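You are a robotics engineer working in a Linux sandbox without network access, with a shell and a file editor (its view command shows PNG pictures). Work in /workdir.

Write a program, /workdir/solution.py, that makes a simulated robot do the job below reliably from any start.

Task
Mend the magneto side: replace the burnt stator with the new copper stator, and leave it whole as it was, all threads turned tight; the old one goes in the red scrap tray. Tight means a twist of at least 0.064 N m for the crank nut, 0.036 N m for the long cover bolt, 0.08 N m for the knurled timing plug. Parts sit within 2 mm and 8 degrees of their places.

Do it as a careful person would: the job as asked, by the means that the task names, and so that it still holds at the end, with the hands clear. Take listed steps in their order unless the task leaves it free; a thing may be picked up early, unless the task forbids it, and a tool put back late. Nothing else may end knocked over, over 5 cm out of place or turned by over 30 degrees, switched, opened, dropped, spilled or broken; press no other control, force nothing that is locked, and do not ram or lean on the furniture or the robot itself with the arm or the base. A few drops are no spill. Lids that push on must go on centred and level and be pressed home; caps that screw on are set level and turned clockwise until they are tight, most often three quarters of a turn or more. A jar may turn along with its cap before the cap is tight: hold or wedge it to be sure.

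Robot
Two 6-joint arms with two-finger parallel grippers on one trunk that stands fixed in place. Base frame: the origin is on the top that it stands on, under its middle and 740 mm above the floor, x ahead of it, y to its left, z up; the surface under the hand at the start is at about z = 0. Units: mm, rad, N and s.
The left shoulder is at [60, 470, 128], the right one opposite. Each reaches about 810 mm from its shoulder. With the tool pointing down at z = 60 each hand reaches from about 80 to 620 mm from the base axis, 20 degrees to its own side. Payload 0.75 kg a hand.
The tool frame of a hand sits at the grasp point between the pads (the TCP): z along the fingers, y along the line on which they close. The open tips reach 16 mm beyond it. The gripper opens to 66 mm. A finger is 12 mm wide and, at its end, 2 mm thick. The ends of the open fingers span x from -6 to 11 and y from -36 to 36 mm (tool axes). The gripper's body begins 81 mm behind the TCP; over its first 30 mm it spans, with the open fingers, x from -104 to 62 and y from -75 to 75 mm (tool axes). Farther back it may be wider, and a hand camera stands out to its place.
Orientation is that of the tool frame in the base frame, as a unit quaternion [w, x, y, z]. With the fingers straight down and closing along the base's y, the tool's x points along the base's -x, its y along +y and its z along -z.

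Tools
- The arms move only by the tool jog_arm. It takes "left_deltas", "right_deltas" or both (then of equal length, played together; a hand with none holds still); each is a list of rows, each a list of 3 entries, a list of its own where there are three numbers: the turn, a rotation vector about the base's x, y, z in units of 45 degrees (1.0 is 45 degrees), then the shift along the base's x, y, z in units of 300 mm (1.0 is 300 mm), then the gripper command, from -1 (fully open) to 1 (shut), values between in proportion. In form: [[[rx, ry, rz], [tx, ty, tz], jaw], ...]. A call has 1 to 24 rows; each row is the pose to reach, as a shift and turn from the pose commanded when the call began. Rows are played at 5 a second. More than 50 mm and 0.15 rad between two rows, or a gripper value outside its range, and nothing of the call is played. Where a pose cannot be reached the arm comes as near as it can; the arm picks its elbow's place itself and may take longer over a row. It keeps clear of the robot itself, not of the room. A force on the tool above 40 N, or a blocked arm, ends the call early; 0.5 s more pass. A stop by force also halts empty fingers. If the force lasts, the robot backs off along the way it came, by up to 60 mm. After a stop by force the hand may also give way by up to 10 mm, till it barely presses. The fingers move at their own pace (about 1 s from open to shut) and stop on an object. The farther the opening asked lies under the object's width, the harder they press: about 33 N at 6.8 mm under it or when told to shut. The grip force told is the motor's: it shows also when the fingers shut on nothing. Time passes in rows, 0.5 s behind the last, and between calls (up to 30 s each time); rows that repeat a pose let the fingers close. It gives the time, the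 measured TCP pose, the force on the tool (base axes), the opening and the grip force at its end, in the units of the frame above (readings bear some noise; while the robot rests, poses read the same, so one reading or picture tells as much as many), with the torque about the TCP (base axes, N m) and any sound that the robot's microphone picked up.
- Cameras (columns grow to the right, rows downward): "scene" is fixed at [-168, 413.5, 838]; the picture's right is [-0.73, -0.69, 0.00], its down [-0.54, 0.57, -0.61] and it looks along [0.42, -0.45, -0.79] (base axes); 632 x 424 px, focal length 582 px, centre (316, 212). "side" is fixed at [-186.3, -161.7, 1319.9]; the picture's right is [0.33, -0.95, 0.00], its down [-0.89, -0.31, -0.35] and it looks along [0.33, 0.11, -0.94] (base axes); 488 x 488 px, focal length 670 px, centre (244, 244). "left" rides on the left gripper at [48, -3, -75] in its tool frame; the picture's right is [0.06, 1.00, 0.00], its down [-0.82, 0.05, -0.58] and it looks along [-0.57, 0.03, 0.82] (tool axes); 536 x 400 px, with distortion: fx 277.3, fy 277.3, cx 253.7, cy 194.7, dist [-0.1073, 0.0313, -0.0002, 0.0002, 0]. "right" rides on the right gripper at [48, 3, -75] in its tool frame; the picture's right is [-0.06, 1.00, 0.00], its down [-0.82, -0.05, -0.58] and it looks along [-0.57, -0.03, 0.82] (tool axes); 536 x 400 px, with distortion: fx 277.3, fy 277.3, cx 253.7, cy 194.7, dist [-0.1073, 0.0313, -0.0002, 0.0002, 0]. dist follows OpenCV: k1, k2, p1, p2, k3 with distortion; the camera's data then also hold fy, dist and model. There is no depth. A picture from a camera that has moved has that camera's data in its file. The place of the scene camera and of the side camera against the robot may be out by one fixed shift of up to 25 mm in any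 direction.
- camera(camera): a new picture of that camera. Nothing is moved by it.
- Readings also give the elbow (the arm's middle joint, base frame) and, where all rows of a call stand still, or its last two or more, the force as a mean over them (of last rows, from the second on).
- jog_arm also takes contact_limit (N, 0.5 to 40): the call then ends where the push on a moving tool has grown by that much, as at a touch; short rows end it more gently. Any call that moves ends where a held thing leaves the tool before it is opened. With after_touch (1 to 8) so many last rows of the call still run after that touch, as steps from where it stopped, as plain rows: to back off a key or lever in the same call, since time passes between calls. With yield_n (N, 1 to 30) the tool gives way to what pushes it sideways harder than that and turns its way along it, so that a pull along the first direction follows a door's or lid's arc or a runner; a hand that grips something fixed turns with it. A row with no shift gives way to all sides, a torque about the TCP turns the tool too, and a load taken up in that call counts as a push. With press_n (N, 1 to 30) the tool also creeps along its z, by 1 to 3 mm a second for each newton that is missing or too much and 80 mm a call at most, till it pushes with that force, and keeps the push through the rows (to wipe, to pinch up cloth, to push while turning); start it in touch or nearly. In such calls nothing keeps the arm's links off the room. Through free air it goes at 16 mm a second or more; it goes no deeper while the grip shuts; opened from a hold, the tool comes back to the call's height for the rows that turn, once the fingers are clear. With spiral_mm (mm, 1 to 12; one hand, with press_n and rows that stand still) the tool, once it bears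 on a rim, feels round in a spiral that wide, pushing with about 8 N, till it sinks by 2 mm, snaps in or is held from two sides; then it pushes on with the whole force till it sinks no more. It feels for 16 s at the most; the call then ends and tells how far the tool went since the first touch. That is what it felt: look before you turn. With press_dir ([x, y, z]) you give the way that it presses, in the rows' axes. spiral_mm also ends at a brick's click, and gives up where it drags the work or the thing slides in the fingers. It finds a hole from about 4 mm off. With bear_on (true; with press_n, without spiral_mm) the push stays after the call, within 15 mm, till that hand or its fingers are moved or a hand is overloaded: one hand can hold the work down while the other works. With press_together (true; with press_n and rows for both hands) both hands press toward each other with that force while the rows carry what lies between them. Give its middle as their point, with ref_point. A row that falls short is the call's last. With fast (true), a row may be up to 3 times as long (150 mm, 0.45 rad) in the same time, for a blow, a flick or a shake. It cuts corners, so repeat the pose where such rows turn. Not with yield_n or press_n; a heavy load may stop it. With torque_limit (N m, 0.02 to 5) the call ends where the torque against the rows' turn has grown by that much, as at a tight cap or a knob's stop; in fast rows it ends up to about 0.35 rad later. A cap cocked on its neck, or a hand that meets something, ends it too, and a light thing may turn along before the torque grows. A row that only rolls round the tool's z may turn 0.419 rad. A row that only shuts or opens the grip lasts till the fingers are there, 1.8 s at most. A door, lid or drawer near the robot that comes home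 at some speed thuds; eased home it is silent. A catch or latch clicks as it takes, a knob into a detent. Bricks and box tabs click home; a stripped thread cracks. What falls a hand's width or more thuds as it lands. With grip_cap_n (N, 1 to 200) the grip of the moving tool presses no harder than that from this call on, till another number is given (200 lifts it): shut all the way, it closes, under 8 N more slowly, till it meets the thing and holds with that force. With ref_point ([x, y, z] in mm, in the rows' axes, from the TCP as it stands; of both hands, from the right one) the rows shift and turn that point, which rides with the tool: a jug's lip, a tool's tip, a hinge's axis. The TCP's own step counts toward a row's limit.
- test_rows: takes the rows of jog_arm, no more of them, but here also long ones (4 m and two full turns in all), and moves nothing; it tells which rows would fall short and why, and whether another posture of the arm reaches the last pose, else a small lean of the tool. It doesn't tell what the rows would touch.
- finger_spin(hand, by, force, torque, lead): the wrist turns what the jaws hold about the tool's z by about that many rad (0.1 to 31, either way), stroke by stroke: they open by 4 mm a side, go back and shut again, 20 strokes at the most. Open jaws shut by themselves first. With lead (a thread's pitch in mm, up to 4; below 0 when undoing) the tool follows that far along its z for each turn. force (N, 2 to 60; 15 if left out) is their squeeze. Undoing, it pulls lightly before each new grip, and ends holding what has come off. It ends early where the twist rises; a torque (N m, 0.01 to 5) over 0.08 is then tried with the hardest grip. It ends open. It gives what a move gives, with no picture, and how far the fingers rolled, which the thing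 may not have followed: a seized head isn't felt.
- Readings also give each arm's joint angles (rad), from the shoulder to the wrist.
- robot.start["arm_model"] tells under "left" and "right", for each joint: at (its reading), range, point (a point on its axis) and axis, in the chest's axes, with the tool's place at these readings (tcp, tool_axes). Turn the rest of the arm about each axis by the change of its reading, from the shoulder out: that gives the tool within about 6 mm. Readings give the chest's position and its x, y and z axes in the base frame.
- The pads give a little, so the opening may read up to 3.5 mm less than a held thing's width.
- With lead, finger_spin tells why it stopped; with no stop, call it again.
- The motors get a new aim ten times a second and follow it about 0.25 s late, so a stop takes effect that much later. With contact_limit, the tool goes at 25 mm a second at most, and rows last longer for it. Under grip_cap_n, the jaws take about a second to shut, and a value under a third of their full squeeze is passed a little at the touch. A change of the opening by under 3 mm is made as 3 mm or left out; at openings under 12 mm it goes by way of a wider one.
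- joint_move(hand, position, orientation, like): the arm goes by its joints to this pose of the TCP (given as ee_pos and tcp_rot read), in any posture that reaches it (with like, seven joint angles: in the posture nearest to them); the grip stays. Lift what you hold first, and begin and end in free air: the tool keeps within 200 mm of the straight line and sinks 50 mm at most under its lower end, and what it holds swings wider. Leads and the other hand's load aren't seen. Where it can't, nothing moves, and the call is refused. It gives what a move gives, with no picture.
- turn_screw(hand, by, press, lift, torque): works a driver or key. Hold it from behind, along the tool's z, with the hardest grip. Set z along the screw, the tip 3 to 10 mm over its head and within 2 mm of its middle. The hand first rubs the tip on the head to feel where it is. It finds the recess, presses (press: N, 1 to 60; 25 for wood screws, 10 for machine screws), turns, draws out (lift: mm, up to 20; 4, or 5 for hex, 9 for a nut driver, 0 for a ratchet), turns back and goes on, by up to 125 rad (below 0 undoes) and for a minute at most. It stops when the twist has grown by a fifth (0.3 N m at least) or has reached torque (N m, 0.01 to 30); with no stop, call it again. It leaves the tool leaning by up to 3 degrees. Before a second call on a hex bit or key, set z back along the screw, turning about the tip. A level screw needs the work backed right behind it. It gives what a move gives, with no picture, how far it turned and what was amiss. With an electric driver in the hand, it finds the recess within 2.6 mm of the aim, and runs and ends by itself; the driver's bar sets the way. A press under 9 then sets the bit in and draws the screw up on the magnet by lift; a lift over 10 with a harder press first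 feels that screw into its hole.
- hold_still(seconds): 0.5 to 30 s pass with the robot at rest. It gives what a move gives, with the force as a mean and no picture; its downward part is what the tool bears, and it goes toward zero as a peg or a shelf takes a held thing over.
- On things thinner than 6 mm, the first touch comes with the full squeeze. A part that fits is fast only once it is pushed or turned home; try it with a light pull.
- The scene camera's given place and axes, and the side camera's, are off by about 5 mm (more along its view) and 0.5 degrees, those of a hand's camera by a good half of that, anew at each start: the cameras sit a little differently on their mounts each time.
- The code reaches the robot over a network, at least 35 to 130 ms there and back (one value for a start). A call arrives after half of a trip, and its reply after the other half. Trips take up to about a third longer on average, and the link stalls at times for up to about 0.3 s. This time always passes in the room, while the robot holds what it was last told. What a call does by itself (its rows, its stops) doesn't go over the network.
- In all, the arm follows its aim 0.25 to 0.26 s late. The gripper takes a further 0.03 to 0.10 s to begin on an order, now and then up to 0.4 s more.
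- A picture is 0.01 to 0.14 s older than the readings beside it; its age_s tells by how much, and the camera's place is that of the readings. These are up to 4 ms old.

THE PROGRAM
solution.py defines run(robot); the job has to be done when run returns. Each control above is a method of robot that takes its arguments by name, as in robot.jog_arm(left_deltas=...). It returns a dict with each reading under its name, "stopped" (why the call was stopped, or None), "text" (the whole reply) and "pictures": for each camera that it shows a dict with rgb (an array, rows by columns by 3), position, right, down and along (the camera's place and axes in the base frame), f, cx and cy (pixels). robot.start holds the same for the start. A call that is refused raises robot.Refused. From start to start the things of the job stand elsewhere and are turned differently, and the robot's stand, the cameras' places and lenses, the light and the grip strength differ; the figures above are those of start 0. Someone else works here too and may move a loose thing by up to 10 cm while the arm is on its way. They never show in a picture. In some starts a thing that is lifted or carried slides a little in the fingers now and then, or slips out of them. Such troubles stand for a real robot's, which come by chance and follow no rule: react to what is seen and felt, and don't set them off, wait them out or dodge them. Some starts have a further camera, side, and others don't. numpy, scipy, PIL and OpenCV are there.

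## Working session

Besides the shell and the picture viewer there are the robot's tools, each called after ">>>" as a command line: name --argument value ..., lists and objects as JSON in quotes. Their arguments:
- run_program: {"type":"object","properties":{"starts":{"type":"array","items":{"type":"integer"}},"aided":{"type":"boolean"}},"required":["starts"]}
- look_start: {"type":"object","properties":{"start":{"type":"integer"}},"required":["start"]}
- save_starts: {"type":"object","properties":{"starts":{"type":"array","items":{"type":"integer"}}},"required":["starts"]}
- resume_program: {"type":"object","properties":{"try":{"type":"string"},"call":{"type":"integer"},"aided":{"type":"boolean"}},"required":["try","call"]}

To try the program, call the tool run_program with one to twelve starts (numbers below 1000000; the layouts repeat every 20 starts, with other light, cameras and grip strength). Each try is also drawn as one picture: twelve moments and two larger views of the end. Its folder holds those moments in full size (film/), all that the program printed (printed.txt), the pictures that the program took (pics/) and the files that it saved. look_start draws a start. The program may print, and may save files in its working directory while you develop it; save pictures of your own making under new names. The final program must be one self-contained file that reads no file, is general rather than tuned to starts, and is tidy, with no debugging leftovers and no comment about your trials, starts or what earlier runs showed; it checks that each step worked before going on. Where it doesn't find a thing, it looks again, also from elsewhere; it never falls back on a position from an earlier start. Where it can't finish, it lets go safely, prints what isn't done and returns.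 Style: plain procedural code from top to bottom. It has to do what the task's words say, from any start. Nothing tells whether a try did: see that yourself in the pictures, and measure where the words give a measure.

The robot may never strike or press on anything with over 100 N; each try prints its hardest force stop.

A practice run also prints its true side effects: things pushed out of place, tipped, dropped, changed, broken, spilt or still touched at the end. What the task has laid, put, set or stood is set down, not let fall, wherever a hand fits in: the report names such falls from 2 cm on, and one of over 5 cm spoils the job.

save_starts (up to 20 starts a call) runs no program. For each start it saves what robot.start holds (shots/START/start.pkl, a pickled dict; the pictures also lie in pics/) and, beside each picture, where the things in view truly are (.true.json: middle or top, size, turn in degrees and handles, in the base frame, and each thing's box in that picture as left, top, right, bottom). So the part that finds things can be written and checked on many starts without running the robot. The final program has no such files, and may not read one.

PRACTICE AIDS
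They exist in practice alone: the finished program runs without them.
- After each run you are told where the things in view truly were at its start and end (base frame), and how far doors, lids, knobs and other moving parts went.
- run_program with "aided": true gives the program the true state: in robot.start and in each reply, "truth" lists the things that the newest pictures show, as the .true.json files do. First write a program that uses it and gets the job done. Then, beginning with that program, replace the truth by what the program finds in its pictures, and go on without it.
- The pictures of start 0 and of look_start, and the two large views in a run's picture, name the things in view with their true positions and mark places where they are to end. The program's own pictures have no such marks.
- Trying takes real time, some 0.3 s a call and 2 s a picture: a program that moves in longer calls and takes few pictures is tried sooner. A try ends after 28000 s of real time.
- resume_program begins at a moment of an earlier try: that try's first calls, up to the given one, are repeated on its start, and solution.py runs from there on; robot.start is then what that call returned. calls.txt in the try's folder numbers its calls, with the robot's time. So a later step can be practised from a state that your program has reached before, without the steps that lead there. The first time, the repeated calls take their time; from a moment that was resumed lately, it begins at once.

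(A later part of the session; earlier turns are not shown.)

>>> run_program --starts '[108,109,110,113,114,115,117,118,119,120,127,131]' --aided true

```text
start 108: the program ran to its end; ended at 1584 s after 945 calls; force stops 0; side effects: none; picture: runs/036_start108/film.png
truly, at the start (base frame, mm): small sprocket middle [270.0, -72.0, 69.0], turned -90.0 degrees; domed magneto cover middle [244.0, 69.0, 94.0], turned -90.0 degrees; neutral switch middle [200.0, -65.0, 64.0], turned -90.0 degrees; copper stator middle [159.0, -247.0, 8.0], turned 62.0 degrees; sprocket collar middle [270.0, -72.0, 81.0], turned -90.0 degrees; long cover bolt middle [316.0, 22.0, 88.0], turned -90.0 degrees; long cover bolt middle [242.0, 140.0, 88.0], turned -90.0 degrees; long cover bolt middle [177.0, 18.0, 88.0], turned -90.0 degrees; knurled timing plug middle [245.0, 60.0, 130.0], turned -90.0 degrees; mag scrap top [311.0, 272.0, 4.0], turned -89.0 degrees; red scrap tray middle [311.0, 272.0, 11.0], turned -89.0 degrees; leaflet middle [498.0, -1.0, 133.0], turned -90.0 degrees
truly, at the end (base frame, mm): small sprocket middle [270.0, -72.0, 69.0], turned -90.0 degrees; domed magneto cover middle [244.0, 68.0, 94.0], turned -90.0 degrees; neutral switch middle [200.0, -65.0, 64.0], turned -90.0 degrees; copper stator middle [245.0, 60.0, 66.0], turned -90.0 degrees; sprocket collar middle [270.0, -72.0, 81.0], turned -90.0 degrees; long cover bolt middle [316.0, 22.0, 88.0], turned -136.0 degrees; long cover bolt middle [242.0, 140.0, 88.0], turned 78.0 degrees; long cover bolt middle [177.0, 18.0, 88.0], turned 100.0 degrees; knurled timing plug middle [245.0, 60.0, 130.0], turned -90.0 degrees; burnt stator middle [317.0, 271.0, 12.0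], turned -91.0 degrees; mag scrap top [311.0, 272.0, 4.0], turned -89.0 degrees; red scrap tray middle [311.0, 272.0, 11.0], turned -89.0 degrees
The stator is replaced and the engine is whole again.

start 109: the program ran to its end; ended at 1520 s after 911 calls; force stops 0; side effects: none; picture: runs/036_start109/film.png
truly, at the start (base frame, mm): small sprocket middle [220.0, -72.0, 69.0], turned -90.0 degrees; domed magneto cover middle [194.0, 69.0, 94.0], turned -90.0 degrees; neutral switch middle [150.0, -65.0, 64.0], turned -90.0 degrees; copper stator middle [34.0, -246.0, 8.0], turned -89.0 degrees; sprocket collar middle [220.0, -72.0, 81.0], turned -90.0 degrees; long cover bolt middle [266.0, 22.0, 88.0], turned -90.0 degrees; long cover bolt middle [192.0, 140.0, 88.0], turned -90.0 degrees; long cover bolt middle [127.0, 18.0, 88.0], turned -90.0 degrees; knurled timing plug middle [195.0, 60.0, 130.0], turned -90.0 degrees; mag scrap top [151.0, 307.0, 4.0], turned -79.0 degrees; red scrap tray middle [151.0, 307.0, 11.0], turned -79.0 degrees; leaflet middle [463.0, 25.0, 133.0], turned -83.0 degrees
truly, at the end (base frame, mm): small sprocket middle [220.0, -72.0, 69.0], turned -90.0 degrees; domed magneto cover middle [194.0, 68.0, 94.0], turned -90.0 degrees; neutral switch middle [150.0, -65.0, 64.0], turned -90.0 degrees; copper stator middle [195.0, 60.0, 66.0], turned -90.0 degrees; sprocket collar middle [220.0, -72.0, 81.0], turned -90.0 degrees; long cover bolt middle [266.0, 22.0, 88.0], turned 77.0 degrees; long cover bolt middle [192.0, 140.0, 88.0], turned 69.0 degrees; long cover bolt middle [127.0, 18.0, 88.0], turned 14.0 degrees; knurled timing plug middle [195.0, 60.0, 130.0], turned -89.0 degrees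; mag scrap top [151.0, 307.0, 4.0], turned -79.0 degrees; red scrap tray middle [151.0, 307.0, 11.0], turned -79.0 degrees
The stator is replaced and the engine is whole again.

start 110: the program ran to its end; ended at 1503 s after 900 calls; force stops 0; side effects: none; picture: runs/036_start110/film.png
truly, at the start (base frame, mm): small sprocket middle [270.0, -172.0, 69.0], turned -90.0 degrees; domed magneto cover middle [244.0, -31.0, 94.0], turned -90.0 degrees; neutral switch middle [200.0, -165.0, 64.0], turned -90.0 degrees; copper stator middle [198.0, -254.0, 9.0], turned 174.0 degrees; sprocket collar middle [270.0, -172.0, 81.0], turned -90.0 degrees; long cover bolt middle [316.0, -77.0, 88.0], turned -90.0 degrees; long cover bolt middle [242.0, 40.0, 88.0], turned -90.0 degrees; long cover bolt middle [177.0, -82.0, 88.0], turned -90.0 degrees; knurled timing plug middle [245.0, -40.0, 130.0], turned -90.0 degrees; mag scrap top [165.0, 220.0, 4.0], turned -85.0 degrees; leaflet middle [501.0, -140.0, 133.0], turned -102.0 degrees; red scrap tray middle [165.0, 220.0, 11.0], turned -85.0 degrees
truly, at the end (base frame, mm): small sprocket middle [270.0, -172.0, 69.0], turned -90.0 degrees; domed magneto cover middle [244.0, -31.0, 94.0], turned -90.0 degrees; neutral switch middle [200.0, -165.0, 64.0], turned -90.0 degrees; copper stator middle [245.0, -40.0, 66.0], turned -90.0 degrees; sprocket collar middle [270.0, -172.0, 81.0], turned -90.0 degrees; long cover bolt middle [316.0, -77.0, 88.0], turned 130.0 degrees; long cover bolt middle [242.0, 40.0, 88.0], turned 71.0 degrees; long cover bolt middle [177.0, -82.0, 88.0], turned 46.0 degrees; knurled timing plug middle [245.0, -39.0, 130.0], turned -90.0 degrees; burnt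 stator middle [160.0, 217.0, 12.0], turned -90.0 degrees; mag scrap top [165.0, 220.0, 4.0], turned -85.0 degrees; red scrap tray middle [165.0, 220.0, 11.0], turned -85.0 degrees
The stator is replaced and the engine is whole again.

start 113: the program ran to its end; ended at 1682 s after 1072 calls; force stops 0; side effects: none; picture: runs/036_start113/film.png
truly, at the start (base frame, mm): small sprocket middle [220.0, -122.0, 69.0], turned -90.0 degrees; domed magneto cover middle [194.0, 19.0, 94.0], turned -90.0 degrees; neutral switch middle [150.0, -115.0, 64.0], turned -90.0 degrees; copper stator middle [139.0, -290.0, 8.0], turned -44.0 degrees; sprocket collar middle [220.0, -122.0, 81.0], turned -90.0 degrees; long cover bolt middle [266.0, -27.0, 88.0], turned -90.0 degrees; long cover bolt middle [192.0, 90.0, 88.0], turned -90.0 degrees; long cover bolt middle [127.0, -32.0, 88.0], turned -90.0 degrees; knurled timing plug middle [195.0, 10.0, 130.0], turned -90.0 degrees; mag scrap top [283.0, 243.0, 4.0], turned -87.0 degrees; leaflet middle [444.0, -108.0, 133.0], turned -77.0 degrees; red scrap tray middle [283.0, 243.0, 11.0], turned -87.0 degrees
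truly, at the end (base frame, mm): small sprocket middle [220.0, -122.0, 69.0], turned -90.0 degrees; domed magneto cover middle [194.0, 19.0, 94.0], turned -90.0 degrees; neutral switch middle [150.0, -115.0, 64.0], turned -90.0 degrees; copper stator middle [195.0, 10.0, 66.0], turned -90.0 degrees; sprocket collar middle [220.0, -122.0, 81.0], turned -90.0 degrees; long cover bolt middle [266.0, -27.0, 88.0], turned 46.0 degrees; long cover bolt middle [192.0, 90.0, 88.0], turned -174.0 degrees; long cover bolt middle [127.0, -32.0, 88.0], turned -18.0 degrees; knurled timing plug middle [195.0, 10.0, 130.0], turned -89.0 degrees; burnt stator middle [290.0, 243.0, 12.0], turned -89.0 degrees; mag scrap top [283.0, 243.0, 4.0], turned -87.0 degrees; red scrap tray middle [283.0, 243.0, 11.0], turned -87.0 degrees; leaflet middle [444.0, -108.0, 133.0], turned -77.0 degrees
The stator is replaced and the engine is whole again.

start 114: the program ran to its end; ended at 1274 s after 822 calls; force stops 0; side effects: none; picture: runs/036_start114/film.png
truly, at the start (base frame, mm): small sprocket middle [270.0, -72.0, 69.0], turned -90.0 degrees; domed magneto cover middle [244.0, 69.0, 94.0], turned -90.0 degrees; neutral switch middle [200.0, -65.0, 64.0], turned -90.0 degrees; copper stator middle [122.0, -193.0, 8.0], turned -21.0 degrees; sprocket collar middle [270.0, -72.0, 81.0], turned -90.0 degrees; long cover bolt middle [316.0, 23.0, 88.0], turned -90.0 degrees; long cover bolt middle [242.0, 140.0, 88.0], turned -90.0 degrees; long cover bolt middle [177.0, 18.0, 88.0], turned -90.0 degrees; knurled timing plug middle [245.0, 60.0, 130.0], turned -90.0 degrees; mag scrap top [189.0, 297.0, 4.0], turned -72.0 degrees; leaflet middle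 [494.0, 51.0, 133.0], turned -94.0 degrees; red scrap tray middle [189.0, 297.0, 11.0], turned -72.0 degrees
truly, at the end (base frame, mm): small sprocket middle [270.0, -72.0, 69.0], turned -90.0 degrees; hollow dowel middle [175.0, 101.0, 60.0], turned -89.0 degrees; domed magneto cover middle [246.0, 66.0, 101.0], turned -83.0 degrees; neutral switch middle [200.0, -65.0, 64.0], turned -90.0 degrees; copper stator middle [245.0, 60.0, 66.0], turned -90.0 degrees; sprocket collar middle [270.0, -72.0, 81.0], turned -90.0 degrees; long cover bolt middle [322.0, 30.0, 91.0], turned 87.0 degrees; long cover bolt middle [235.0, 136.0, 100.0], turned -76.0 degrees; long cover bolt middle [186.0, 7.0, 90.0], turned -36.0 degrees; knurled timing plug middle [248.0, 55.0, 136.0], turned -83.0 degrees; mag scrap top [189.0, 297.0, 4.0], turned -72.0 degrees; red scrap tray middle [189.0, 297.0, 11.0], turned -72.0 degrees
Stopped because the cover was not found. Not done: refit the cover; tighten the cover bolts; tighten the timing plug

start 115: the program ran to its end; ended at 1475 s after 957 calls; force stops 0; side effects: none; picture: runs/036_start115/film.png
truly, at the start (base frame, mm): small sprocket middle [220.0, -72.0, 69.0], turned -90.0 degrees; domed magneto cover middle [194.0, 69.0, 94.0], turned -90.0 degrees; neutral switch middle [150.0, -65.0, 64.0], turned -90.0 degrees; copper stator middle [99.0, -218.0, 8.0], turned 17.0 degrees; sprocket collar middle [220.0, -72.0, 81.0], turned -90.0 degrees; long cover bolt middle [266.0, 22.0, 88.0], turned -90.0 degrees; long cover bolt middle [192.0, 140.0, 88.0], turned -90.0 degrees; long cover bolt middle [127.0, 18.0, 88.0], turned -90.0 degrees; knurled timing plug middle [195.0, 60.0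, 130.0], turned -90.0 degrees; mag scrap top [223.0, 324.0, 4.0], turned -96.0 degrees; leaflet middle [402.0, 12.0, 133.0], turned -86.0 degrees; red scrap tray middle [223.0, 324.0, 11.0], turned -96.0 degrees
truly, at the end (base frame, mm): small sprocket middle [220.0, -72.0, 69.0], turned -90.0 degrees; domed magneto cover middle [194.0, 69.0, 94.0], turned -90.0 degrees; neutral switch middle [150.0, -65.0, 64.0], turned -90.0 degrees; copper stator middle [195.0, 60.0, 66.0], turned -90.0 degrees; sprocket collar middle [220.0, -72.0, 81.0], turned -90.0 degrees; long cover bolt middle [266.0, 22.0, 88.0], turned 77.0 degrees; long cover bolt middle [192.0, 140.0, 88.0], turned 81.0 degrees; long cover bolt middle [127.0, 18.0, 88.0], turned -127.0 degrees; knurled timing plug middle [195.0, 60.0, 130.0], turned -90.0 degrees; burnt stator middle [228.0, 321.0, 12.0], turned -90.0 degrees; mag scrap top [223.0, 324.0, 4.0], turned -96.0 degrees; red scrap tray middle [223.0, 324.0, 11.0], turned -96.0 degrees
The stator is replaced and the engine is whole again.

start 117: the program ran to its end; ended at 1232 s after 758 calls; force stops 1, the hardest at 43 N; side effects: none; picture: runs/036_start117/film.png
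truly, at the start (base frame, mm): small sprocket middle [220.0, -172.0, 69.0], turned -90.0 degrees; domed magneto cover middle [194.0, -31.0, 94.0], turned -90.0 degrees; neutral switch middle [150.0, -165.0, 64.0], turned -90.0 degrees; copper stator middle [97.0, -286.0, 8.0], turned 107.0 degrees; sprocket collar middle [220.0, -172.0, 81.0], turned -90.0 degrees; long cover bolt middle [266.0, -77.0, 88.0], turned -90.0 degrees; long cover bolt middle [192.0, 40.0, 88.0], turned -90.0 degrees; long cover bolt middle [127.0, -82.0, 88.0], turned -90.0 degrees; knurled timing plug middle [195.0, -40.0, 130.0], turned -90.0 degrees; mag scrap top [205.0, 167.0, 4.0], turned -91.0 degrees; leaflet middle [442.0, -168.0, 133.0], turned -81.0 degrees
truly, at the end (base frame, mm): small sprocket middle [220.0, -172.0, 69.0], turned -90.0 degrees; domed magneto cover middle [194.0, -31.0, 94.0], turned -90.0 degrees; neutral switch middle [150.0, -165.0, 64.0], turned -90.0 degrees; copper stator middle [195.0, -40.0, 66.0], turned -90.0 degrees; sprocket collar middle [220.0, -172.0, 81.0], turned -90.0 degrees; long cover bolt middle [266.0, -77.0, 94.0], turned 106.0 degrees; long cover bolt middle [192.0, 40.0, 88.0], turned 73.0 degrees; long cover bolt middle [-65.0, -235.0, 5.0], turned 144.0 degrees; knurled timing plug middle [195.0, -39.0, 130.0], turned -70.0 degrees; burnt stator middle [205.0, 167.0, 12.0], turned -90.0 degrees; mag scrap top [205.0, 167.0, 4.0], turned -91.0 degrees; leaflet middle [442.0, -168.0, 133.0], turned -81.0 degrees; red scrap tray middle [205.0, 167.0, 11.0], turned -91.0 degrees
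Stopped because the fingers do not find the cover bolt. Not done: tighten the cover bolts; tighten the timing plug

start 118: the program ran to its end; ended at 1538 s after 944 calls; force stops 0; side effects: none; picture: runs/036_start118/film.png
truly, at the start (base frame, mm): small sprocket middle [220.0, -122.0, 69.0], turned -90.0 degrees; domed magneto cover middle [194.0, 19.0, 94.0], turned -90.0 degrees; neutral switch middle [150.0, -115.0, 64.0], turned -90.0 degrees; copper stator middle [83.0, -246.0, 8.0], turned -126.0 degrees; sprocket collar middle [220.0, -122.0, 81.0], turned -90.0 degrees; long cover bolt middle [266.0, -27.0, 88.0], turned -90.0 degrees; long cover bolt middle [192.0, 90.0, 88.0], turned -90.0 degrees; long cover bolt middle [127.0, -32.0, 88.0], turned -90.0 degrees; knurled timing plug middle [195.0, 10.0, 130.0], turned -90.0 degrees; mag scrap top [161.0, 241.0, 4.0], turned -109.0 degrees; leaflet middle [483.0, 63.0, 133.0], turned -98.0 degrees; red scrap tray middle [161.0, 241.0, 11.0], turned -109.0 degrees
truly, at the end (base frame, mm): small sprocket middle [220.0, -122.0, 69.0], turned -90.0 degrees; domed magneto cover middle [194.0, 20.0, 94.0], turned -90.0 degrees; neutral switch middle [150.0, -115.0, 64.0], turned -90.0 degrees; copper stator middle [195.0, 10.0, 66.0], turned -90.0 degrees; sprocket collar middle [220.0, -122.0, 81.0], turned -90.0 degrees; long cover bolt middle [266.0, -27.0, 88.0], turned 78.0 degrees; long cover bolt middle [192.0, 90.0, 88.0], turned 80.0 degrees; long cover bolt middle [127.0, -32.0, 88.0], turned -40.0 degrees; knurled timing plug middle [195.0, 11.0, 130.0], turned -90.0 degrees; burnt stator middle [162.0, 236.0, 12.0], turned -89.0 degrees; mag scrap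 top [161.0, 240.0, 4.0], turned -109.0 degrees; red scrap tray middle [161.0, 240.0, 11.0], turned -109.0 degrees
The stator is replaced and the engine is whole again.

start 119: the program ran to its end; ended at 1571 s after 976 calls; force stops 1, the hardest at 40 N; side effects: none; picture: runs/036_start119/film.png
truly, at the start (base frame, mm): small sprocket middle [220.0, -122.0, 69.0], turned -90.0 degrees; domed magneto cover middle [194.0, 19.0, 94.0], turned -90.0 degrees; neutral switch middle [150.0, -115.0, 64.0], turned -90.0 degrees; copper stator middle [91.0, -296.0, 8.0], turned 107.0 degrees; sprocket collar middle [220.0, -122.0, 81.0], turned -90.0 degrees; long cover bolt middle [266.0, -27.0, 88.0], turned -90.0 degrees; long cover bolt middle [192.0, 90.0, 88.0], turned -90.0 degrees; long cover bolt middle [127.0, -32.0, 88.0], turned -90.0 degrees; knurled timing plug middle [195.0, 10.0, 130.0], turned -90.0 degrees; mag scrap top [169.0, 278.0, 4.0], turned -76.0 degrees; leaflet middle [479.0, -59.0, 133.0], turned -95.0 degrees; red scrap tray middle [169.0, 278.0, 11.0], turned -76.0 degrees
truly, at the end (base frame, mm): small sprocket middle [220.0, -122.0, 69.0], turned -90.0 degrees; domed magneto cover middle [194.0, 18.0, 94.0], turned -90.0 degrees; neutral switch middle [150.0, -115.0, 64.0], turned -90.0 degrees; copper stator middle [195.0, 10.0, 66.0], turned -90.0 degrees; sprocket collar middle [220.0, -122.0, 81.0], turned -90.0 degrees; long cover bolt middle [266.0, -27.0, 88.0], turned 102.0 degrees; long cover bolt middle [192.0, 90.0, 88.0], turned 116.0 degrees; long cover bolt middle [127.0, -32.0, 88.0], turned 94.0 degrees; knurled timing plug middle [195.0, 10.0, 130.0], turned -89.0 degrees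; burnt stator middle [173.0, 279.0, 12.0], turned -89.0 degrees; mag scrap top [169.0, 278.0, 4.0], turned -76.0 degrees; red scrap tray middle [169.0, 278.0, 11.0], turned -76.0 degrees
The stator is replaced and the engine is whole again.

start 120: the program ran to its end; ended at 1599 s after 983 calls; force stops 1, the hardest at 40 N; side effects: none; picture: runs/036_start120/film.png
truly, at the start (base frame, mm): small sprocket middle [270.0, -72.0, 69.0], turned -90.0 degrees; domed magneto cover middle [244.0, 69.0, 94.0], turned -90.0 degrees; neutral switch middle [200.0, -65.0, 64.0], turned -90.0 degrees; copper stator middle [178.0, -263.0, 8.0], turned -18.0 degrees; sprocket collar middle [270.0, -72.0, 81.0], turned -90.0 degrees; long cover bolt middle [316.0, 23.0, 88.0], turned -90.0 degrees; long cover bolt middle [242.0, 140.0, 88.0], turned -90.0 degrees; long cover bolt middle [177.0, 18.0, 88.0], turned -90.0 degrees; knurled timing plug middle [245.0, 60.0, 130.0], turned -90.0 degrees; mag scrap top [314.0, 249.0, 4.0], turned -108.0 degrees; red scrap tray middle [314.0, 249.0, 11.0], turned -108.0 degrees; leaflet middle [530.0, -85.0, 133.0], turned -80.0 degrees
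truly, at the end (base frame, mm): small sprocket middle [270.0, -72.0, 69.0], turned -90.0 degrees; domed magneto cover middle [244.0, 69.0, 94.0], turned -90.0 degrees; neutral switch middle [200.0, -65.0, 64.0], turned -90.0 degrees; copper stator middle [245.0, 60.0, 66.0], turned -90.0 degrees; sprocket collar middle [270.0, -72.0, 81.0], turned -90.0 degrees; long cover bolt middle [316.0, 23.0, 88.0], turned -82.0 degrees; long cover bolt middle [242.0, 140.0, 88.0], turned 77.0 degrees; long cover bolt middle [177.0, 18.0, 88.0], turned 14.0 degrees; knurled timing plug middle [245.0, 60.0, 130.0], turned -90.0 degrees; burnt stator middle [316.0, 245.0, 12.0], turned -90.0 degrees; mag scrap top [314.0, 249.0, 4.0], turned -108.0 degrees; red scrap tray middle [314.0, 249.0, 11.0], turned -108.0 degrees
The stator is replaced and the engine is whole again.

start 127: the program ran to its end; ended at 1477 s after 940 calls; force stops 0; side effects: none; picture: runs/036_start127/film.png
truly, at the start (base frame, mm): small sprocket middle [220.0, -172.0, 69.0], turned -90.0 degrees; domed magneto cover middle [194.0, -31.0, 94.0], turned -90.0 degrees; neutral switch middle [150.0, -165.0, 64.0], turned -90.0 degrees; copper stator middle [25.0, -202.0, 8.0], turned -13.0 degrees; sprocket collar middle [220.0, -172.0, 81.0], turned -90.0 degrees; long cover bolt middle [266.0, -78.0, 88.0], turned -90.0 degrees; long cover bolt middle [192.0, 40.0, 88.0], turned -90.0 degrees; long cover bolt middle [127.0, -82.0, 88.0], turned -90.0 degrees; knurled timing plug middle [195.0, -40.0, 130.0], turned -90.0 degrees; mag scrap top [225.0, 133.0, 4.0], turned -171.0 degrees; leaflet middle [494.0, -103.0, 133.0], turned -91.0 degrees; red scrap tray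 middle [225.0, 133.0, 11.0], turned -171.0 degrees
truly, at the end (base frame, mm): small sprocket middle [220.0, -172.0, 69.0], turned -90.0 degrees; domed magneto cover middle [194.0, -31.0, 94.0], turned -90.0 degrees; neutral switch middle [150.0, -165.0, 64.0], turned -90.0 degrees; copper stator middle [195.0, -40.0, 66.0], turned -90.0 degrees; sprocket collar middle [220.0, -172.0, 81.0], turned -90.0 degrees; long cover bolt middle [266.0, -78.0, 88.0], turned 83.0 degrees; long cover bolt middle [192.0, 40.0, 88.0], turned 57.0 degrees; long cover bolt middle [127.0, -82.0, 88.0], turned 95.0 degrees; knurled timing plug middle [195.0, -39.0, 130.0], turned -90.0 degrees; burnt stator middle [226.0, 133.0, 12.0], turned -89.0 degrees; mag scrap top [225.0, 133.0, 4.0], turned -171.0 degrees
The stator is replaced and the engine is whole again.

start 131: the program ran to its end; ended at 1495 s after 927 calls; force stops 0; side effects: none; picture: runs/036_start131/film.png
truly, at the start (base frame, mm): small sprocket middle [220.0, -122.0, 69.0], turned -90.0 degrees; domed magneto cover middle [194.0, 19.0, 94.0], turned -90.0 degrees; neutral switch middle [150.0, -115.0, 64.0], turned -90.0 degrees; copper stator middle [113.0, -267.0, 8.0], turned -42.0 degrees; sprocket collar middle [220.0, -122.0, 81.0], turned -90.0 degrees; long cover bolt middle [266.0, -28.0, 88.0], turned -90.0 degrees; long cover bolt middle [192.0, 90.0, 88.0], turned -90.0 degrees; long cover bolt middle [127.0, -32.0, 88.0], turned -90.0 degrees; knurled timing plug middle [195.0, 10.0, 130.0], turned -90.0 degrees; mag scrap top [116.0, 236.0, 4.0], turned -104.0 degrees; leaflet middle [449.0, 65.0, 133.0], turned -86.0 degrees; red scrap tray middle [116.0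, 236.0, 11.0], turned -104.0 degrees
truly, at the end (base frame, mm): small sprocket middle [220.0, -122.0, 69.0], turned -90.0 degrees; domed magneto cover middle [194.0, 19.0, 94.0], turned -90.0 degrees; neutral switch middle [150.0, -115.0, 64.0], turned -90.0 degrees; copper stator middle [195.0, 10.0, 66.0], turned -90.0 degrees; sprocket collar middle [220.0, -122.0, 81.0], turned -90.0 degrees; long cover bolt middle [266.0, -28.0, 88.0], turned 95.0 degrees; long cover bolt middle [192.0, 90.0, 88.0], turned 64.0 degrees; long cover bolt middle [127.0, -32.0, 88.0], turned -102.0 degrees; knurled timing plug middle [195.0, 11.0, 130.0], turned -90.0 degrees; burnt stator middle [119.0, 233.0, 12.0], turned -90.0 degrees; mag scrap top [116.0, 236.0, 4.0], turned -104.0 degrees; red scrap tray middle [116.0, 236.0, 11.0], turned -104.0 degrees
The stator is replaced and the engine is whole again.
```

```bash
cd /workdir; for r in runs/036_*; do echo "--- $r"; grep "LOST\|STOP\|MISS\|STUCK\|REFUSED\|Trace" $r/log.txt | cut -c1-230; done
```

```text
--- runs/036_start108
[455 784] LOST the copper stator does not go into its place as it is held [ -86.55 -308.56   52.95] T[-90, -304, 8] y1 t0
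--- runs/036_start109
--- runs/036_start110
--- runs/036_start113
[347 588] STOP stopped in row 7 (left hand): the held thing left the tool; the commanded pose is now the measured one
[348 589] LOST the washer left the fingers [-119.51  118.34  133.57] T[-104, 105, 2] y-8 t0
[400 656] STOP stopped in row 4 (left hand): the held thing left the tool; the commanded pose is now the measured one
[401 657] LOST the flywheel left the fingers [ -0.95  -3.22 136.89] T[0, 0, 75] y-2 t0
--- runs/036_start114
[720 1113] STOP stopped in row 2 (left hand): the held thing left the tool; the commanded pose is now the measured one
[721 1114] LOST the cover left the fingers [  4.13  -2.75 167.58] T[1, 7, 101] y8 t5
[817 1265] STUCK the cover was not found
--- runs/036_start115
[932 1446] MISS timing plug 41.4 [  0.85  -2.12 142.87] [  0.53  -1.93 145.  ]
--- runs/036_start117
[318 560] STOP stopped in row 3 (right hand): the force on the tool passed its limit at 43 N (the readings are from after the
[718 1173] MISS cover bolt 0.0 [-68.43 -43.61 142.27] [-69.02 -44.01 141.5 ]
[729 1188] MISS cover bolt 0.3 [-68.17 -43.49 141.39] [-69.02 -44.01 140.5 ]
[739 1203] MISS cover bolt 0.0 [-68.62 -44.11 140.45] [-69.02 -44.01 139.5 ]
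[749 1217] MISS cover bolt 0.0 [-68.32 -44.12 139.  ] [-69.02 -44.01 138.5 ]
[754 1223] STUCK the fingers do not find the cover bolt
--- runs/036_start118
--- runs/036_start119
[749 1201] STOP stopped (right hand): the force on the tool passed its limit at 40 N (the readings are from after the stop); t
[769 1230] STOP stopped in row 7 (right hand): the held thing left the tool; the commanded pose is now the measured one
[918 1494] STOP stopped (left hand): the held thing left the tool; the commanded pose is now the measured one
--- runs/036_start120
[268 464] STOP stopped in row 6 (left hand): the force on the tool passed its limit at 40 N (the readings are from after the 
[864 1406] STOP stopped in row 11 (left hand): the held thing left the tool; the commanded pose is now the measured one
--- runs/036_start127
--- runs/036_start131
```

```bash
cd /workdir; sed -n '/== refit the cover/,$p' runs/036_start114/log.txt | cut -c1-200 | head -60; echo; sed -n '/== undo the cover bolts/,/== take off the crank nut/p' runs/036_start117/log.txt | cut -c1-260;  sed -n '/== refit the cover/,$p' runs/036_start117/log.txt | cut -c1-260 | head -60
```

```text
[634 1007] == refit the cover
[639 1014]  guess cover 0.92 [123.17 307.86   0.42] -2.1 0.93 0.92 True 0.0
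[639 1014] found cover [123.17 307.86   0.42] -2.1 T[124, 317, 34] y-2 t0
[642 1017]  again [ 0.19 -0.08 -0.5 ] -2.3 0.95 0.69
[645 1019]  again [0.25 0.23 0.09] -2.4 0.95 0.62
[654 1031] shut cover 28.5 [125.61 306.86  84.51] T[124, 317, 34] y-2 t0
[655 1031]  hold cover [ 0.32 -0.02 -0.43] [0.   0.03 0.  ] 0.89 0.46 T[124, 317, 34] y-2 t0
[659 1039]  hold cover [ 0.18 -0.09  0.07] [ 0.18  0.17 -0.  ] 0.93 0.49 T[-2, 8, 163] y0 t1
[673 1058]  over cover [  2.39  -1.24 162.13] T[0, 9, 111] y0 t0
[678 1064]  rests cover 5.2 [  4.29  -2.21 149.86] T[0, 9, 99] y0 t3
[680 1065]  hold cover [-0.82 -1.59  0.43] [ 0.6  -1.28 -0.81] 0.51 0.26 T[0, 10, 111] y1 t3
[690 1078]  over cover [  3.15  -1.61 163.73] T[2, 11, 106] y1 t3
[693 1082]  rests cover 13.1 [  3.52  -3.32 158.15] T[1, 10, 101] y1 t5
[695 1083]  hold cover [ 1.36  0.4  -2.03] [-0.36  0.6  -0.2 ] 0.51 0.26 T[0, 12, 113] y1 t6
[704 1095]  over cover [  4.9   -1.6  160.23] T[3, 11, 103] y1 t5
[706 1098]  rests cover 14.4 [  4.68  -2.12 157.44] T[2, 12, 100] y1 t6
[708 1099]  hold cover [-0.06  1.46  0.38] [-0.94  0.03 -0.71] 0.51 0.26 T[2, 12, 111] y1 t6
[711 1103]  over cover [  3.41   0.04 160.32] T[1, 13, 103] y1 t5
[713 1105]  rests cover 14.3 [  3.62  -1.7  157.65] T[1, 12, 100] y1 t6
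[715 1106]  hold cover [-2.11 -0.49  2.41] [-0.16 -1.66 -3.09] 0.51 0.26 T[2, 10, 111] y7 t3
[720 1113] STOP stopped in row 2 (left hand): the held thing left the tool; the commanded pose is now the measured one
[721 1114] LOST the cover left the fingers [  4.13  -2.75 167.58] T[1, 7, 101] y8 t5
[727 1121]  guess cover 0.62 [ 4.83 -1.76 60.92] 7.7 0.59 0.56 False 0.0
[727 1121]  guess cover 0.41 [ 3.34 -6.04 51.35] 7.8 0.27 0.26 False 0.0
[729 1126]  guess cover 0.57 [ 5.8   0.23 60.37] 6.6 0.44 0.44 False 0.0
[729 1126]  guess cover 0.52 [ 7.51 -4.45 52.15] 6.5 0.46 0.46 False 0.0
[729 1126]  guess cover 0.38 [11.29  5.41 51.55] 170.6 0.49 0.5 False 0.0
[732 1136]  guess cover 0.36 [-25.66 196.59   0.92] 108.5 0.35 0.27 False 0.0
[732 1136]  guess cover 0.34 [-26.46  24.7   -0.31] 100.5 0.44 0.44 False 0.0
[732 1136]  guess cover 0.34 [-13.8  -26.1    0.27] -169.9 0.42 0.42 False 0.0
[732 1136]  guess cover 0.38 [-24.92 193.96   4.35] -71.6 0.43 0.33 False 0.0
[732 1136]  guess cover 0.32 [-53.77 202.1    5.51] 108.0 0.35 0.23 False 0.0
[732 1136]  guess cover 0.66 [ 1.25 -0.15 60.31] 9.9 0.53 0.53 False 0.0
[732 1136]  guess cover 0.45 [-5.64 -1.28 51.92] 10.6 0.55 0.55 False 0.0
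[732 1136]  guess cover 0.35 [ 6.11 -0.2  52.17] 10.0 0.4 0.4 False 0.0
[732 1136]  guess cover 0.35 [25.86 -3.35 50.47] -165.4 0.31 0.31 False 0.0
[741 1154]  guess cover 0.34 [-69.05 232.33  -1.44] 18.3 0.38 0.24 False 0.0
[741 1154]  guess cover 0.34 [-64.79 231.54   4.02] 108.3 0.31 0.21 False 0.0
[741 1154]  guess cover 0.38 [ 2.24 -1.   62.23] -173.5 0.55 0.55 False 0.0
[741 1154]  guess cover 0.35 [  8.48 -16.66  51.4 ] 6.9 0.52 0.52 False 0.0
[748 1164]  guess cover 0.3 [  1.9  -68.28  50.85] -90.6 0.26 0.15 False 0.0
[751 1166] sight left 15 82 0.34 [ 0.17 -0.2  -0.53] [-0.36  0.08 -0.14]
[755 1172] shut cover 40.7 [  0.9   -1.04 145.57] T[1, 7, 101] y8 t5
[764 1183] shut cover 41.1 [  1.02  -1.35 145.6 ] T[1, 7, 101] y8 t5
[768 1187] sight left 15 84 0.35 [-0.03 -0.2   0.43] [0.44 0.19 0.09]
[775 1196] shut cover 41.1 [  1.16  -1.74 146.13] T[1, 7, 101] y7 t5
[782 1205] shut cover 41.1 [  1.24  -2.4  148.57] T[1, 7, 101] y7 t5
[786 1209] sight left 15 83 0.34 [ 0.09  0.12 -0.64] [-0.29  0.19 -0.19]
[791 1215] shut cover 40.7 [  0.74  -1.63 149.04] T[1, 6, 101] y7 t5
[796 1221]  guess cover 0.61 [ 4.96 -2.88 59.96] -172.5 0.53 0.51 False 0.0
[796 1221]  guess cover 0.4 [ 3.24 -9.94 51.62] 7.6 0.36 0.34 False 0.0
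[798 1227]  guess cover 0.31 [ 137.88 -142.63   -1.09] -10.6 0.43 0.31 False 0.0
[798 1227]  guess cover 0.57 [ 6.19 -0.47 59.77] 6.2 0.34 0.34 False 0.0
[798 1227]  guess cover 0.51 [ 9.42 -2.46 52.39] 5.9 0.36 0.36 False 0.0
[798 1227]  guess cover 0.36 [10.33  5.1  50.51] -174.5 0.4 0.41 False 0.0
[801 1237]  guess cover 0.34 [ 4.79 -2.07  0.7 ] 8.5 0.42 0.42 False 0.0
[801 1237]  guess cover 0.34 [-26.39 196.3    0.58] -71.4 0.44 0.37 False 0.0
[801 1237]  guess cover 0.33 [-16.9  -28.44   0.35] 9.4 0.38 0.38 False 0.0
[801 1237]  guess cover 0.36 [-26.1  193.86   4.43] -71.4 0.5 0.4 False 0.0
[801 1237]  guess cover 0.3 [-41.06 204.66   3.62] -71.8 0.6 0.4 False 0.0

[48 58] == undo the cover bolts
[52 69] sight left 7 156 0.91 [-0.14  0.    0.51] [-0.08 -0.03 -0.18]
[105 173] pull cover bolt 7.7 8.0 8.8 T[71, -37, 88] y0 t0 T[-3, 79, 103] y174 t0 T[-68, -42, 88] y0 t0
[114 189] sight right 7 119 0.88 [-0.2   0.14 -0.  ] [-0.18  0.06  0.05]
[162 284] pull cover bolt 7.7 7.8 8.8 T[71, -37, 88] y0 t0 T[-3, 80, 94] y174 t0 T[-67, -41, 102] y-153 t0
[169 293] sight right 8 69 0.91 [0.02 0.03 0.1 ] [-0.05 -0.01  0.03]
[222 394] pull cover bolt 7.7 7.7 8.8 T[71, -38, 102] y-170 t0 T[-3, 80, 94] y174 t0 T[-68, -42, 94] y-153 t0
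[226 400] == take off the cover
[229 406] sight right 9 147 0.84 [ 0.25 -0.2  -0.35] [-0.07  0.04 -0.03]
[236 415] shut cover 28.6 [  2.14  -0.87 144.9 ] T[-1, 9, 94] y0 t0
[239 420] lifted cover [  1.98  -0.09 212.82] T[0, 10, 161] y0 t0
[247 433] down cover 1.0 T[175, -451, 34] y1 t0
[250 436] == take off the crank nut
[608 987] == refit the cover
[613 995]  guess cover 0.86 [ 174.7  -460.33    0.82] 0.6 0.95 0.92 True 0.0
[613 995] found cover [ 174.7  -460.33    0.82] 0.6 T[175, -451, 34] y1 t0
[616 999]  again [ 0.25  0.19 -0.09] 0.2 0.97 0.7
[619 1002]  again [-0.01 -0.1  -0.35] -0.0 0.94 0.61
[621 1004] shut cover 28.6 [ 176.45 -461.6    85.93] T[175, -452, 34] y1 t0
[622 1004]  hold cover [ 0.12 -0.06  0.17] [-0.    0.03 -0.1 ] 0.88 0.45 T[175, -452, 34] y1 t0
[626 1014]  hold cover [-0.09  0.13  0.19] [-0.13  0.03  0.1 ] 0.88 0.45 T[-2, 10, 163] y0 t0
[628 1017]  over cover [  1.44  -0.51 163.87] T[-1, 9, 112] y0 t0
[633 1023] heard: thud, thud
[634 1024]  rests cover 2.3 [  2.34  -1.   147.63] T[-1, 9, 94] y0 t0
[639 1028]  lies cover [-0.14  0.19 -0.1 ] [-0.06 -0.17 -1.1 ] 0.82 0.61 T[-1, 9, 94] y0 t0
[639 1028] == tighten the cover bolts
[645 1041] sight left 9 147 0.85 [-0.    0.31 -0.02] [-0.14 -0.08 -0.07]
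[702 1149]  twist 0.12 0.1 9.2 81.81
[703 1149]  twist 0.18 0.16 9.2 81.58
[704 1150] tight cover bolt left 0.3 T[71, -37, 94] y-164 t0 T[-3, 80, 88] y163 t0 T[-260, -195, 5] y-126 t86
[713 1165] sight right 14 124 0.91 [-0.26  0.15  0.04] [-0.12  0.01  0.01]
[718 1173] MISS cover bolt 0.0 [-68.43 -43.61 142.27] [-69.02 -44.01 141.5 ]
[723 1179] sight right 15 126 0.86 [-0.17 -0.08 -0.04] [-0.05 -0.06  0.  ]
[729 1188] MISS cover bolt 0.3 [-68.17 -43.49 141.39] [-69.02 -44.01 140.5 ]
[734 1194] sight right 16 128 0.88 [-0.17  0.24  0.26] [-0.06 -0.03 -0.01]
[739 1203] MISS cover bolt 0.0 [-68.62 -44.11 140.45] [-69.02 -44.01 139.5 ]
[744 1209] sight right 17 127 0.87 [-0.13 -0.3  -0.02] [-0.1  -0.03  0.  ]
[749 1217] MISS cover bolt 0.0 [-68.32 -44.12 139.  ] [-69.02 -44.01 138.5 ]
[754 1223] sight right 18 130 0.9 [-0.08  0.03  0.17] [-0.05  0.01 -0.  ]
[754 1223] STUCK the fingers do not find the cover bolt
```

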